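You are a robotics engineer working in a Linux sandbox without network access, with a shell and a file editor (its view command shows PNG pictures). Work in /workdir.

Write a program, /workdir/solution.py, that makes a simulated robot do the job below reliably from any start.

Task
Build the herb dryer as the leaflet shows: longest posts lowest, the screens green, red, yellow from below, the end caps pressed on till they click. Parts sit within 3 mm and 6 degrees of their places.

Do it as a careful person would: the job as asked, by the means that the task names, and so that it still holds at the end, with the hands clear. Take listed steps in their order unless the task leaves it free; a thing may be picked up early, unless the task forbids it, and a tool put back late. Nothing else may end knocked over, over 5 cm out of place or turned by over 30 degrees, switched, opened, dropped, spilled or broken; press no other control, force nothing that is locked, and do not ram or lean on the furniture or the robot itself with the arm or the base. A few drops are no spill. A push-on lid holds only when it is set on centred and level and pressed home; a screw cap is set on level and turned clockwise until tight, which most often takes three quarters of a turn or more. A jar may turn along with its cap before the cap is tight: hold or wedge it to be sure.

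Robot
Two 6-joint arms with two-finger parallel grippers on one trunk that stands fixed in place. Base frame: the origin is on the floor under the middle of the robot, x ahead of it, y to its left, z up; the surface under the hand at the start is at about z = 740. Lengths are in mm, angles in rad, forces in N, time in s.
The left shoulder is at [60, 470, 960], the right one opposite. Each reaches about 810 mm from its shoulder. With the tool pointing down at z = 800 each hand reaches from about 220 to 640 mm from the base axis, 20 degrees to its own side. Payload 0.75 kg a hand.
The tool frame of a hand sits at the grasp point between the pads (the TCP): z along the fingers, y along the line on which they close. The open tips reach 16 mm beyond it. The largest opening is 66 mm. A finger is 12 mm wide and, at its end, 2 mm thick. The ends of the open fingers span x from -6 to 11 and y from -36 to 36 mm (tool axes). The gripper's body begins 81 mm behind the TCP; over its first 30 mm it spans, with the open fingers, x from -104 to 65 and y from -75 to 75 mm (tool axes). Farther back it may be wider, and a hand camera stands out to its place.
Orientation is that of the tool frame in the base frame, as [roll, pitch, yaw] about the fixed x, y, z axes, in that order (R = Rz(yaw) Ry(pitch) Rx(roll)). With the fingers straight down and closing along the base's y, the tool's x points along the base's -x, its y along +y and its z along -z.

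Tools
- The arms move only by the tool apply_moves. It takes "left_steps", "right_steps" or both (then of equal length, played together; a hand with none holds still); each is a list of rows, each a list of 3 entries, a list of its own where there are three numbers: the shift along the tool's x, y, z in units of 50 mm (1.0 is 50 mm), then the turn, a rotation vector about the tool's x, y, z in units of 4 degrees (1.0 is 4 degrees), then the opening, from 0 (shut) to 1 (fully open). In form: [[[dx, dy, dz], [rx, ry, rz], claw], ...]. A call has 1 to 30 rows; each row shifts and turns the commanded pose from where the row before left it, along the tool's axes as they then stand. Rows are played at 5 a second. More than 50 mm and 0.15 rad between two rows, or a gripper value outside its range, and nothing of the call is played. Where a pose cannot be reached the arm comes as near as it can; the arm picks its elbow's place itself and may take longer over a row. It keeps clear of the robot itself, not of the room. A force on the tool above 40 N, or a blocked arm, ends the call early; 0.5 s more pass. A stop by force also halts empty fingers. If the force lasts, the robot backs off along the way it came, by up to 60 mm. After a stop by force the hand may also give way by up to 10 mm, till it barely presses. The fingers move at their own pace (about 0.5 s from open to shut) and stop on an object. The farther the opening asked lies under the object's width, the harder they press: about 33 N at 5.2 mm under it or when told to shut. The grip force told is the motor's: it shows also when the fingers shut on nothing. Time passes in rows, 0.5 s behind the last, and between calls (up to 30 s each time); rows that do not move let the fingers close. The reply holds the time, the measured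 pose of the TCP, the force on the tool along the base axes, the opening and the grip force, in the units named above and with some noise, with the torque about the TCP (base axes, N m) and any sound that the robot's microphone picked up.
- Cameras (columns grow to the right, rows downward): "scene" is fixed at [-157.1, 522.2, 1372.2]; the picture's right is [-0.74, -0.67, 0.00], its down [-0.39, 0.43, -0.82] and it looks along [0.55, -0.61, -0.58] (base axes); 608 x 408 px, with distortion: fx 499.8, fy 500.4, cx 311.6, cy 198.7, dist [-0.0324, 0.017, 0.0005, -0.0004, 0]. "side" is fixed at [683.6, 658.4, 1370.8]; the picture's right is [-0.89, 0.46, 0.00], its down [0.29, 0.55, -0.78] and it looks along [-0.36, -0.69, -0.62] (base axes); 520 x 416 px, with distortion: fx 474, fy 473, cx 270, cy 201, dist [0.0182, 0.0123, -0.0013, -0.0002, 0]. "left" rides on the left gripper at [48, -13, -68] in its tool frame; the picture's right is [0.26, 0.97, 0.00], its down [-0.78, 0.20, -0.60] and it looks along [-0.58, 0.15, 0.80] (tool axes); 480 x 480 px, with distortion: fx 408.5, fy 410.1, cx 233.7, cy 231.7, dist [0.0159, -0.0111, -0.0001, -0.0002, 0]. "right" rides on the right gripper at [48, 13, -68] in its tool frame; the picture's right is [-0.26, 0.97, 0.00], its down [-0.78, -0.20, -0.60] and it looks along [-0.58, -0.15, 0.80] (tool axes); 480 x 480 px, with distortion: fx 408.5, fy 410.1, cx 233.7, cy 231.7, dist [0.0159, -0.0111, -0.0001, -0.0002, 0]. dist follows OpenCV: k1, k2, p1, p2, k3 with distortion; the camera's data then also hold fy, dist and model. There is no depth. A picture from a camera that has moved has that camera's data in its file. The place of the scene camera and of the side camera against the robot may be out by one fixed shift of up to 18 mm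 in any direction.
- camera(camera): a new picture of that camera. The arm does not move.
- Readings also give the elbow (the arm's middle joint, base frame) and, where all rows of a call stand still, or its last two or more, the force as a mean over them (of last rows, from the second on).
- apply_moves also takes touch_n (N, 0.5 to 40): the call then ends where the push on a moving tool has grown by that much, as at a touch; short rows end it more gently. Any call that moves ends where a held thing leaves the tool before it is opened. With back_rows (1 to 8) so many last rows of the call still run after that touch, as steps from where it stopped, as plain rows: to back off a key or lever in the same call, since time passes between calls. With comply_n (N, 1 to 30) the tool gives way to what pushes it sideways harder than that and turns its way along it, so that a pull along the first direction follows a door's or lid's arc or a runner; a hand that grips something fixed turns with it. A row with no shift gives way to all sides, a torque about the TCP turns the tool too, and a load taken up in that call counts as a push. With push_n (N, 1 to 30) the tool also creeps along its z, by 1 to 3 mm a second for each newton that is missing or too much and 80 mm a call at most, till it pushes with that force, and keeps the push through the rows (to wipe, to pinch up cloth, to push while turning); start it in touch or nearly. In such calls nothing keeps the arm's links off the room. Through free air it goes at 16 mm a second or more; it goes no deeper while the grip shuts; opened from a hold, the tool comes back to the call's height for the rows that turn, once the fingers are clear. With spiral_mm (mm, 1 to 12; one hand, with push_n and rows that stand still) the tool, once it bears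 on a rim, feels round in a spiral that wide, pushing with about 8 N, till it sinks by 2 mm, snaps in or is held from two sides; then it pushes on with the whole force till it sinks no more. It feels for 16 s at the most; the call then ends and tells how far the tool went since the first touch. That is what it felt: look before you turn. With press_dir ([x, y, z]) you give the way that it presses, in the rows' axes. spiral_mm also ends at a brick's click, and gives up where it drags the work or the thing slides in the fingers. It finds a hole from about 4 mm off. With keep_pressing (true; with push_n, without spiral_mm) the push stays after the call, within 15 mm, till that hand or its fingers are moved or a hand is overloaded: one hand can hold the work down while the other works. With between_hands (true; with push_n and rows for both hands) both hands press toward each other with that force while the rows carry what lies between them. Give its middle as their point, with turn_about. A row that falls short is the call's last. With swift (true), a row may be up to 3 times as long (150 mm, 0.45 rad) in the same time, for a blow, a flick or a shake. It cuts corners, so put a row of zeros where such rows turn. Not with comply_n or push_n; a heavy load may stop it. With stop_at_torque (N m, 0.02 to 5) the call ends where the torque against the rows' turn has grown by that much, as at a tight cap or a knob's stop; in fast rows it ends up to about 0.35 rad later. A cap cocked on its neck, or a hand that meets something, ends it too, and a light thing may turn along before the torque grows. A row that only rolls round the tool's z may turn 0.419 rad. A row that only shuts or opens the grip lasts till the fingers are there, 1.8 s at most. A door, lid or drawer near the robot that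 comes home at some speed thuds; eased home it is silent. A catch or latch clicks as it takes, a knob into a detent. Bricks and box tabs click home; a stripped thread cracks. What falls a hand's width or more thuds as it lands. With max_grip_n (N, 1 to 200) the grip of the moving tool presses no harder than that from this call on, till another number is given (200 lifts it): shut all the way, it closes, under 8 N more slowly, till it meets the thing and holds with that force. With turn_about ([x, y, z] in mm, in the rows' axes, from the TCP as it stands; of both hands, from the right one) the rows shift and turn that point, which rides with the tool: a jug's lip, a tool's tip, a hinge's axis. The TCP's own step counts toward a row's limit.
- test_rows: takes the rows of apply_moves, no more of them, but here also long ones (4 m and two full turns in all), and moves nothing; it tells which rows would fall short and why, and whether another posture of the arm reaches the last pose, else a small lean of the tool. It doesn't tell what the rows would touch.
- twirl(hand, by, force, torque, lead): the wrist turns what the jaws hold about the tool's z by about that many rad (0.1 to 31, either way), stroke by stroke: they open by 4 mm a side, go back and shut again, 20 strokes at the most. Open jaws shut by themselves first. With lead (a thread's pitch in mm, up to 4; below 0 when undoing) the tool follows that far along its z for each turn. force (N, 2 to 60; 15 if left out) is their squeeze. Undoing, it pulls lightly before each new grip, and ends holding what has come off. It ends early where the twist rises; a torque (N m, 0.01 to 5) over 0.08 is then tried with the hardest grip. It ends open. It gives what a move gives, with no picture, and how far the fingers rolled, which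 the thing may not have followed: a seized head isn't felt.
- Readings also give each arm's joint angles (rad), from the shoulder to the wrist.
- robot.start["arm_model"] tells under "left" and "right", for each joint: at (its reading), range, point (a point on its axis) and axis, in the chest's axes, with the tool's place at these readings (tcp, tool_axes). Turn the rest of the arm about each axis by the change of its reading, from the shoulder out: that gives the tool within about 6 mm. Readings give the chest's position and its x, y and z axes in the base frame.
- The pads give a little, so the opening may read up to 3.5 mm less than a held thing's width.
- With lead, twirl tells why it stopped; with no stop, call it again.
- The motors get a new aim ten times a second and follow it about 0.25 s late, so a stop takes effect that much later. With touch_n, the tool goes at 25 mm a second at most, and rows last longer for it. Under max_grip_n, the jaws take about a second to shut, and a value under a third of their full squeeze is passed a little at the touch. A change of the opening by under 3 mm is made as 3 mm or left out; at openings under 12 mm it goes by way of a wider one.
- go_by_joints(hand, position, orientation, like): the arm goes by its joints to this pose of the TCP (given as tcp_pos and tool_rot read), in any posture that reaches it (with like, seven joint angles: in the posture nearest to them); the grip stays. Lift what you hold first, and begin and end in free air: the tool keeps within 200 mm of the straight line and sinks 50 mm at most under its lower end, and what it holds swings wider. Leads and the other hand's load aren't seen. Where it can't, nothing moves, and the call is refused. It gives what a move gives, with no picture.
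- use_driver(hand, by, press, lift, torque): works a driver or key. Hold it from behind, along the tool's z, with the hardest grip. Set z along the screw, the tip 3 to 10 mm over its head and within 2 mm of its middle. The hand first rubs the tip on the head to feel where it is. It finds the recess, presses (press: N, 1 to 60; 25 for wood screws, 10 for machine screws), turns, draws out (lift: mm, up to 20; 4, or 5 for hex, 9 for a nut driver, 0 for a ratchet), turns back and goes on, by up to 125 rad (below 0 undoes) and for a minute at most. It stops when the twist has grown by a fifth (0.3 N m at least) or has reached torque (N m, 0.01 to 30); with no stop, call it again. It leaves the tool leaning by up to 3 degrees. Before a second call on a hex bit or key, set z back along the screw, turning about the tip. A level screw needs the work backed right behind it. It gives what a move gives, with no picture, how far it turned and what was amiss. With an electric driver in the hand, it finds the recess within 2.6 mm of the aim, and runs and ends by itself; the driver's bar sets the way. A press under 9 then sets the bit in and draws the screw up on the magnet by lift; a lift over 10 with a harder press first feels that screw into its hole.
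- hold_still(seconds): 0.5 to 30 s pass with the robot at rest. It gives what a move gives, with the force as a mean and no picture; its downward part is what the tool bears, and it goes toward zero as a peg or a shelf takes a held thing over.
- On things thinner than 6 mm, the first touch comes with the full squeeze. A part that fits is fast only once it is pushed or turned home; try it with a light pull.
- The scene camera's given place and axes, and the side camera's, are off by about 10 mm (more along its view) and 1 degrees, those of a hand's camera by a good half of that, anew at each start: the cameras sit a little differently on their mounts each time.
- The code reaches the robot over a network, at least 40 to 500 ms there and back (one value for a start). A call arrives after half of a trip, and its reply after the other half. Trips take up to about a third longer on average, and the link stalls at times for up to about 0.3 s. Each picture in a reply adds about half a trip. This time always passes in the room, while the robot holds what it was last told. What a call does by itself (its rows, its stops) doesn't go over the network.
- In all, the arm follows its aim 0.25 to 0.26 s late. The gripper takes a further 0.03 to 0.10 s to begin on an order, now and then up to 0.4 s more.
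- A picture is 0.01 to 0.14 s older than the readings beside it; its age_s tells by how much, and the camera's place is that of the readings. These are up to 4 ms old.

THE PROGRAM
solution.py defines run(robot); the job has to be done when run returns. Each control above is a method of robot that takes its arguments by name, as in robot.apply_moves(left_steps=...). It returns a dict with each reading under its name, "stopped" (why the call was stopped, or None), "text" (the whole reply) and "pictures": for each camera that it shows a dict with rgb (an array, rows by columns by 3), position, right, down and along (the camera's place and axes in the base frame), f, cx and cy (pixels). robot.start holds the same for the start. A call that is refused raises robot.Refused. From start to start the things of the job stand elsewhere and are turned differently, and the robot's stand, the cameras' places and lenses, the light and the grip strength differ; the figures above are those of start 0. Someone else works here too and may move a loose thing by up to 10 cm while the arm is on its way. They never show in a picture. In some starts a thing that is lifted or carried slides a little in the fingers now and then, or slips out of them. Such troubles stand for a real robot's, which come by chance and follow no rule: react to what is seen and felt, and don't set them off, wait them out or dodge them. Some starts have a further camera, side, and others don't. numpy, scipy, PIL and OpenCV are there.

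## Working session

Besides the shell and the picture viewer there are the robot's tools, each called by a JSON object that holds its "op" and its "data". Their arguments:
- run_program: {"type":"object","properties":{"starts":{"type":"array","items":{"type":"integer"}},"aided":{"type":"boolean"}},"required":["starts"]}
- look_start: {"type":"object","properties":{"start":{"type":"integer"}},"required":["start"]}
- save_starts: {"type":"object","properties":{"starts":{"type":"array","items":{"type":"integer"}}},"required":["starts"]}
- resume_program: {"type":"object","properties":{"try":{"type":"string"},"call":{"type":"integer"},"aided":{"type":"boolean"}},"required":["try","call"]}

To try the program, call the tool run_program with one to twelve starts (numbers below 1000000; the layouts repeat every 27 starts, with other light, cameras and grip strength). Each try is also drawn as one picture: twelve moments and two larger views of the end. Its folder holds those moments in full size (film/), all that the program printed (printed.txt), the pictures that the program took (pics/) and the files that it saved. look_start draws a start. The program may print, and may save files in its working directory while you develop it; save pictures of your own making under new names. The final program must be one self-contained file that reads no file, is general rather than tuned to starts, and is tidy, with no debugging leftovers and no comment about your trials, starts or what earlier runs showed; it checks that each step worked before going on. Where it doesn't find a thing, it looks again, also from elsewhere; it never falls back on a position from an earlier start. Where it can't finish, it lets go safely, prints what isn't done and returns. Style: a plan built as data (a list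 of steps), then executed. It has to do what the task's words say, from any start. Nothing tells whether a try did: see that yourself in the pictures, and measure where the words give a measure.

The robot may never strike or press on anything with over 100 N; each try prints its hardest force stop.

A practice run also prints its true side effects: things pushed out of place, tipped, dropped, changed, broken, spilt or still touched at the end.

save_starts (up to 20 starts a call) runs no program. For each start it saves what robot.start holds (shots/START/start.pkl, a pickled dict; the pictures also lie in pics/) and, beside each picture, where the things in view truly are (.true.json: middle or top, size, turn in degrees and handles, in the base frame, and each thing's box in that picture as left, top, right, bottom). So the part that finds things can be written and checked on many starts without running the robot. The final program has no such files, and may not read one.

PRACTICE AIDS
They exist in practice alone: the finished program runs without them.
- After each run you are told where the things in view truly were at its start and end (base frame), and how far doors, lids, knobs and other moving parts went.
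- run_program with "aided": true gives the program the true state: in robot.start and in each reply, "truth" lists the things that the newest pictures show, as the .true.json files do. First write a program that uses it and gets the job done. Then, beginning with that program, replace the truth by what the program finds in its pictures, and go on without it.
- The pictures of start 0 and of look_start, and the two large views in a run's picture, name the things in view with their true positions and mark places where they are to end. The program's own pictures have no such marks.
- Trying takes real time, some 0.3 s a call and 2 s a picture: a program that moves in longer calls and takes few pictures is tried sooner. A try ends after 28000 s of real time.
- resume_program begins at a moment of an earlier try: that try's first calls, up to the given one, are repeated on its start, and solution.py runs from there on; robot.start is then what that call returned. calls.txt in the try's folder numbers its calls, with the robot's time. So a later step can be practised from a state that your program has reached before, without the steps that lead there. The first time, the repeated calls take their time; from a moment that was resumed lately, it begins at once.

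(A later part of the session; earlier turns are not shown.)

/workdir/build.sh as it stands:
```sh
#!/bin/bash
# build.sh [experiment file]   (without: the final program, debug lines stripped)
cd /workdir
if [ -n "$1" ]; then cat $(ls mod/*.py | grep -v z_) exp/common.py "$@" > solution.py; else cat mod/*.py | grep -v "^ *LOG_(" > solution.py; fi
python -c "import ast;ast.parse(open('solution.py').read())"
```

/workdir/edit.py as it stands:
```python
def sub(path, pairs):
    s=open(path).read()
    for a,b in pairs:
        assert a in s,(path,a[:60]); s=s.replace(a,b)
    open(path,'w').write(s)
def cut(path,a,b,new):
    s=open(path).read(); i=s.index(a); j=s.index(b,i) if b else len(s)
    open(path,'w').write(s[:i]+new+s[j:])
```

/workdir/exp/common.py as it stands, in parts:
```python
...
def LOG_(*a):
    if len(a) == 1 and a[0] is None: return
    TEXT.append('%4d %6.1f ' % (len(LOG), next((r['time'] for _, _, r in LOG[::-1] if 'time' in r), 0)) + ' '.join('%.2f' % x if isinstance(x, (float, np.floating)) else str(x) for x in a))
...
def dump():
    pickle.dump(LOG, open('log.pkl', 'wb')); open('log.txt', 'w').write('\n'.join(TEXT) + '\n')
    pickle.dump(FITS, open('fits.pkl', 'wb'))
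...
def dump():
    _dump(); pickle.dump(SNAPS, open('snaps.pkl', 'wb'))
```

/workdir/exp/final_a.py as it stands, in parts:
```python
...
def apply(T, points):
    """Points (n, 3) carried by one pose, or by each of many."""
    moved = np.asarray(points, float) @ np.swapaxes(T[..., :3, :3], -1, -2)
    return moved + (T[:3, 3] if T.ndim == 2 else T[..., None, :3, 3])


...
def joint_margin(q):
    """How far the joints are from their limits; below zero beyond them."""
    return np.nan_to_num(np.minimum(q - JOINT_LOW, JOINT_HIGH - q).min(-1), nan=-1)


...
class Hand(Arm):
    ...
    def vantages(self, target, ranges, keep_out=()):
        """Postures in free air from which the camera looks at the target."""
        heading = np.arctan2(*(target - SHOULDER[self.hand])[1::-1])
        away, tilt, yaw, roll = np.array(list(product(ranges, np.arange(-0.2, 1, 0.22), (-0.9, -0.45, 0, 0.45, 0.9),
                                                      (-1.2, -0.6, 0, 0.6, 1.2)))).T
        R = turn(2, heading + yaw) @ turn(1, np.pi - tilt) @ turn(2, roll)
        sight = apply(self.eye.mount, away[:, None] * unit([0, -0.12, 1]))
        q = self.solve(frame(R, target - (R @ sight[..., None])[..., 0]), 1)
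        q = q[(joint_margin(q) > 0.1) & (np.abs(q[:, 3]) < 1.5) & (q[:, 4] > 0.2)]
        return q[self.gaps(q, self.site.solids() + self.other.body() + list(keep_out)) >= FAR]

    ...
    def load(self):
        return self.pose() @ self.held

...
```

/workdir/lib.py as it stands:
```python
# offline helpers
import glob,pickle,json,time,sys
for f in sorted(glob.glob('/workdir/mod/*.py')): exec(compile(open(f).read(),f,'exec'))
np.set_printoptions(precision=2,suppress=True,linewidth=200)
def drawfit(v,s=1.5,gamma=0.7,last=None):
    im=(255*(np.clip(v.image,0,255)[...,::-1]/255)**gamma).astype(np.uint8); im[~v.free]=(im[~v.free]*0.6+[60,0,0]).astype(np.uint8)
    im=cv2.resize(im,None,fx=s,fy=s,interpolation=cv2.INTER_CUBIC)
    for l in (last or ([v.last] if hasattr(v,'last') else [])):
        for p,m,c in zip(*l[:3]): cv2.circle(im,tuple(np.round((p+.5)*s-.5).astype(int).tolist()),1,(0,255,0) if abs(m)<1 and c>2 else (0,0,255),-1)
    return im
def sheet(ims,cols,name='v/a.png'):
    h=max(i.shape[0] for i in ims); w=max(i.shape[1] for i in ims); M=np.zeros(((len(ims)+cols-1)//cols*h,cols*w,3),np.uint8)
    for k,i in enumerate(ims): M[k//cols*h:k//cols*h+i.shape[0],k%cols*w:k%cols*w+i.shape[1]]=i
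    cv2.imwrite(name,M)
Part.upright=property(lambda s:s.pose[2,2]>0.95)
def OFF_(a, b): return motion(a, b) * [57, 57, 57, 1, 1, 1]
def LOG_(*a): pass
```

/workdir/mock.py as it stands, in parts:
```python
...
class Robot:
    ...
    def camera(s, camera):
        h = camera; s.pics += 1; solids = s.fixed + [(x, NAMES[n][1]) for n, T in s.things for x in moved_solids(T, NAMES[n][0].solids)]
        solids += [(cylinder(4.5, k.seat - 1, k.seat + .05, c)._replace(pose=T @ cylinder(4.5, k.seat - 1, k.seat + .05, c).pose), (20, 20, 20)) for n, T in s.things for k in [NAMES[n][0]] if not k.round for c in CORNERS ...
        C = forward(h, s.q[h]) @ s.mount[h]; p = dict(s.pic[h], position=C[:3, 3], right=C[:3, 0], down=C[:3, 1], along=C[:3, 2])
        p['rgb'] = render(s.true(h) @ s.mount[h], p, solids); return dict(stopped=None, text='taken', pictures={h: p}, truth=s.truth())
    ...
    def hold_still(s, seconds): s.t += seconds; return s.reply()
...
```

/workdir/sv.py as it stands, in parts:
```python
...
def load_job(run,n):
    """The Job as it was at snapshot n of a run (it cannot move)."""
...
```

View /workdir/runs/027_start110/film/08_844s.png

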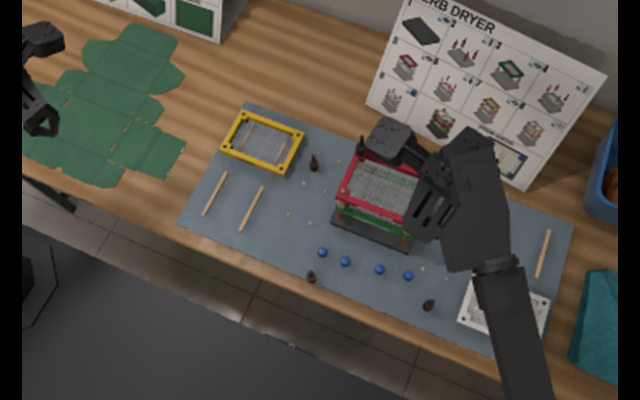

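```bash
cd /workdir; awk '$2>670 && $2<790' runs/027_start110/calls.txt | awk '{printf "%s:%s:%s  ", $1,$2,substr($4,1,5)} END{print ""}' | fold -w 200; python - <<'EOF'
import glob,json,os
cams=[l.split() for l in open('runs/027_start110/calls.txt') if 'camera' in l]
pics=sorted(glob.glob('runs/027_start110/pics/*.json'))
pics=[p for p in pics if not os.path.basename(p).startswith('000')]
print(len(cams),len(pics))
for c,p in zip(cams,pics):
    if 670<float(c[1])<830:
        j=json.load(open(p)); print(c[0],c[1],os.path.basename(p),j['position'],[round(x,2) for x in j['along']])
EOF
```

```text
406:672.8:apply  407:674.6:apply  408:675.6:apply  409:676.9:hold_  410:677.0:camer  411:678.5:apply  412:679.7:apply  413:680.5:apply  414:681.3:apply  415:682.1:apply  416:684.1:apply  417:685.2:hol
d_  418:686.8:apply  419:688.1:hold_  420:688.2:camer  421:690.3:apply  422:693.3:apply  423:694.8:apply  424:696.1:hold_  425:696.1:camer  426:697.2:apply  427:698.0:apply  428:698.8:apply  429:699.6
:apply  430:700.6:apply  431:701.9:hold_  432:701.9:camer  433:703.4:apply  434:705.2:apply  435:706.5:hold_  436:706.5:camer  437:707.8:hold_  438:708.9:hold_  439:710.3:apply  440:713.9:apply  441:7
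15.4:apply  442:719.1:apply  443:720.4:hold_  444:720.5:camer  445:723.3:apply  446:724.6:hold_  447:724.7:camer  448:727.2:apply  449:728.5:hold_  450:728.5:camer  451:730.8:apply  452:732.1:hold_  4
53:732.2:camer  454:734.9:apply  455:736.2:hold_  456:736.2:camer  457:739.5:apply  458:740.7:apply  459:744.2:apply  460:745.5:hold_  461:745.5:camer  462:749.9:apply  463:751.1:hold_  464:751.2:came
r  465:754.7:apply  466:756.0:hold_  467:756.1:camer  468:759.2:apply  469:760.5:hold_  470:760.6:camer  471:763.2:apply  472:764.5:hold_  473:764.6:camer  474:767.9:apply  475:769.6:hold_  476:770.7:
hold_  477:771.8:hold_  478:773.0:go_by  479:776.0:apply  480:777.4:apply  481:780.1:apply  482:781.4:hold_  483:781.5:camer  484:783.7:apply  485:785.0:hold_  486:785.1:camer  487:788.0:apply  488:78
9.3:hold_  489:789.4:camer  
163 163
410 677.0 455_right.json [482.3, -328.6, 873.3] [0.84, 0.16, -0.52]
420 688.2 466_right.json [482.3, -328.0, 863.3] [0.84, 0.14, -0.53]
425 696.1 471_right.json [491.0, -98.3, 999.8] [0.75, 0.42, -0.5]
432 701.9 478_right.json [494.0, -95.8, 981.9] [0.74, 0.41, -0.54]
436 706.5 482_right.json [495.7, -96.2, 1032.2] [0.74, 0.42, -0.52]
444 720.5 491_left.json [290.1, 41.5, 1089.7] [0.41, -0.03, -0.91]
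447 724.7 494_left.json [291.8, 233.4, 1087.8] [0.4, -0.12, -0.91]
450 728.5 497_left.json [462.0, 301.5, 1090.2] [0.22, -0.36, -0.91]
453 732.2 500_left.json [387.4, 342.4, 1074.4] [0.06, -0.51, -0.86]
456 736.2 503_left.json [556.9, 353.7, 1057.2] [0.26, -0.53, -0.8]
461 745.5 508_right.json [565.8, -632.8, 1059.5] [0.27, 0.56, -0.78]
464 751.2 511_right.json [290.8, -434.1, 1075.9] [0.44, -0.21, -0.87]
467 756.1 514_right.json [291.3, -521.4, 1078.3] [0.44, 0.22, -0.87]
470 760.6 518_right.json [562.0, -456.5, 1057.7] [0.28, 0.57, -0.78]
473 764.6 521_right.json [367.8, -408.8, 1079.8] [0.14, 0.46, -0.88]
483 781.5 531_left.json [262.7, 196.0, 1074.1] [0.48, 0.01, -0.88]
486 785.1 534_left.json [359.0, 145.1, 1057.6] [0.55, 0.2, -0.81]
489 789.4 537_left.json [509.1, 206.1, 1025.4] [0.45, -0.55, -0.71]
492 792.8 540_left.json [512.3, 324.0, 1056.0] [0.42, -0.41, -0.81]
497 800.3 546_right.json [257.4, -524.7, 1070.4] [0.55, 0.11, -0.82]
500 805.4 549_right.json [587.1, -634.7, 1053.6] [0.18, 0.59, -0.79]
503 809.6 552_right.json [366.0, -579.2, 1080.5] [0.15, 0.43, -0.89]
506 814.1 555_right.json [611.6, -470.8, 1050.8] [0.09, 0.62, -0.78]
509 820.0 558_right.json [419.5, -252.3, 1083.7] [0.43, -0.18, -0.89]
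512 823.6 561_right.json [272.7, -250.5, 1146.5] [0.44, -0.13, -0.89]
515 829.1 564_right.json [348.5, -231.0, 1079.0] [0.14, 0.45, -0.88]
```

```bash
cd /workdir; cat > solution.py <<'EOF'
import pickle
def run(robot):
    s = robot.start
    print(s["text"])
    out = [s]
    for c in ("scene", "side", "right", "left"):
        try:
            out.append(robot.camera(camera=c))
        except Exception as e:
            print(c, e)
    r = robot.hold_still(seconds=1.0)
    print(r["text"])
    pickle.dump(out + [r], open("probe.pkl", "wb"))
EOF
python - <<'EOF'
import cv2,numpy as np
ims=[cv2.imread(f'runs/027_start110/pics/{n}.png') for n in ('478_right','482_right','521_right')]
cv2.imwrite('v/a.png',np.hstack([(255*(i/255)**0.7).astype(np.uint8) for i in ims]))
EOF
```

```text
(no output)
```

{"op": "resume_program", "data": {"try": "027_start110", "call": 474}}

```text
start 110: the program ran to its end; ended at 770 s after 5 calls; force stops 1, the hardest at 40 N; side effects: none; picture: runs/028_start110/film.png
truly, at the start (base frame, mm): long post middle [590.0, -12.0, 794.0], turned -90.0 degrees; long post middle [510.0, -320.0, 794.0], turned -90.0 degrees; long post middle [430.0, 40.0, 794.0], turned -90.0 degrees; long post middle [510.0, -268.0, 794.0], turned -90.0 degrees; green drying screen middle [410.0, 165.0, 769.0], turned -90.0 degrees; medium post middle [352.0, -256.0, 787.0], turned -18.0 degrees; medium post middle [322.0, 38.0, 787.0], turned 113.0 degrees; medium post middle [639.0, -278.0, 787.0], turned -51.0 degrees; medium post middle [323.0, 116.0, 787.0], turned -38.0 degrees; red drying screen middle [560.0, -445.0, 769.0], turned -90.0 degrees; short post middle [360.0, -302.0, 784.0], turned 104.0 degrees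; short post middle [554.0, 34.0, 784.0], turned 171.0 degrees; short post middle [553.0, -320.0, 784.0], turned -152.0 degrees; short post middle [320.0, -64.0, 784.0], turned -107.0 degrees; yellow drying screen middle [560.0, 165.0, 769.0], turned -90.0 degrees; muslin cover middle [410.0, -445.0, 773.0], turned -90.0 degrees
truly, at the end (base frame, mm): long post middle [556.0, -70.0, 814.0], turned -87.0 degrees; long post middle [464.0, -210.0, 814.0], turned -79.0 degrees; long post middle [464.0, -70.0, 814.0], turned -96.0 degrees; long post middle [556.0, -210.0, 814.0], turned -124.0 degrees; green drying screen middle [510.0, -140.0, 837.0], turned -90.0 degrees; medium post middle [465.0, -210.0, 881.0], turned -69.0 degrees; medium post middle [465.0, -69.0, 881.0], turned 104.0 degrees; medium post middle [557.0, -210.0, 881.0], turned -54.0 degrees; medium post middle [556.0, -70.0, 881.0], turned -67.0 degrees; red drying screen middle [511.0, -140.0, 897.0], turned -90.0 degrees; short post middle [360.0, -302.0, 784.0], turned 104.0 degrees; short post middle [554.0, 34.0, 784.0], turned 171.0 degrees; short post middle [556.0, -69.0, 938.0], turned -132.0 degrees; short post middle [320.0, -64.0, 784.0], turned -107.0 degrees; yellow drying screen middle [560.0, 165.0, 769.0], turned -90.0 degrees; muslin cover middle [410.0, -445.0, 773.0], turned -90.0 degrees
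time: 767.9
left_tcp_pos: [327.6, 420.9, 1068.3]
left_tool_rot: [3.138, 0.005, 2.845]
left_contact_force: [-1.1, 0.4, -1.7]
left_torque: [-0.02, -0.16, -0.05]
left_grip_width: 65.9
left_grip_force: 0.0
left_joint angles: [0.183, -0.29, 0.0, 1.85, -0.002, 1.58, -0.115]
left_elbow: [32.0, 474.9, 1264.1]
right_tcp_pos: [584.5, -238.5, 991.4]
right_tool_rot: [-3.096, 0.057, -1.74]
right_contact_force: [-5.2, -1.6, -0.6]
right_torque: [0.04, -0.18, -0.02]
right_grip_width: 65.9
right_grip_force: 0.0
right_joint angles: [0.407, 0.944, 0.0, 0.276, 0.024, 1.852, -0.986]
right_elbow: [315.1, -359.9, 1088.1]
right joints allow a turn about the tool's z of: [4.014, -1.92]
chest position: [0.1, -0.2, 959.9]
chest axes: [[1.0, 0.0, 0.0], [0.0, 1.0, 0.0], [0.0, 0.0, 1.0]]
time: 769.6
left_tcp_pos: [327.6, 420.8, 1068.6]
left_tool_rot: [3.138, 0.005, 2.845]
left_contact_force: [-0.2, -0.9, -0.6]
left_mean force: [-0.04, 0.57, -1.4]
left_torque: [-0.01, -0.07, 0.03]
left_grip_width: 65.9
left_grip_force: 0.0
left_joint angles: [0.183, -0.291, 0.0, 1.848, -0.002, 1.58, -0.115]
left_elbow: [32.0, 474.9, 1264.1]
right_tcp_pos: [576.8, -241.4, 972.9]
right_tool_rot: [3.124, 0.019, -1.742]
right_contact_force: [-18.8, -7.9, -6.7]
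right_mean force: [-20.03, -9.04, -7.17]
right_torque: [0.07, -0.17, 0.02]
right_grip_width: 65.9
right_grip_force: 0.1
right_joint angles: [0.407, 0.946, 0.0, 0.335, 0.026, 1.864, -0.986]
right_elbow: [315.1, -360.1, 1087.1]
chest position: [0.1, -0.2, 959.9]
chest axes: [[1.0, 0.0, 0.0], [0.0, 1.0, 0.0], [0.0, 0.0, 1.0]]
stops so far: 1, the hardest at 40 N
stopped (right hand): the force on the tool passed its limit at 40 N (the readings are from after the stop); the commanded pose is now the measured one
```

```bash
cd /workdir; cp exp/final_a.py solution.py; ls runs | tail -2
```

```text
027_start111
028_start110
```

View /workdir/v/a.png

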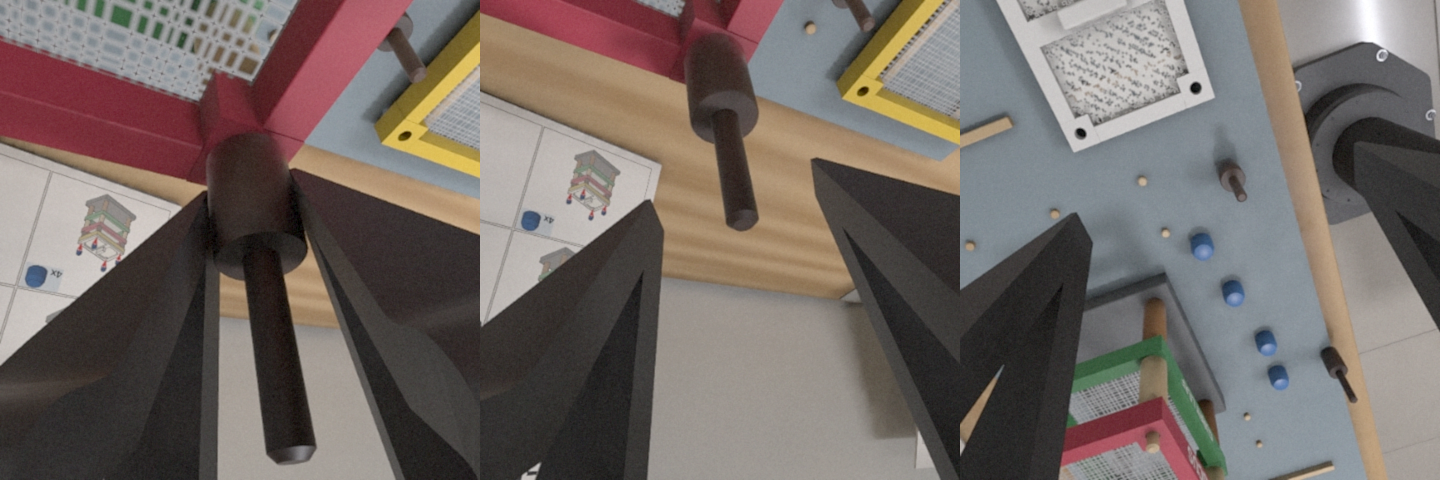

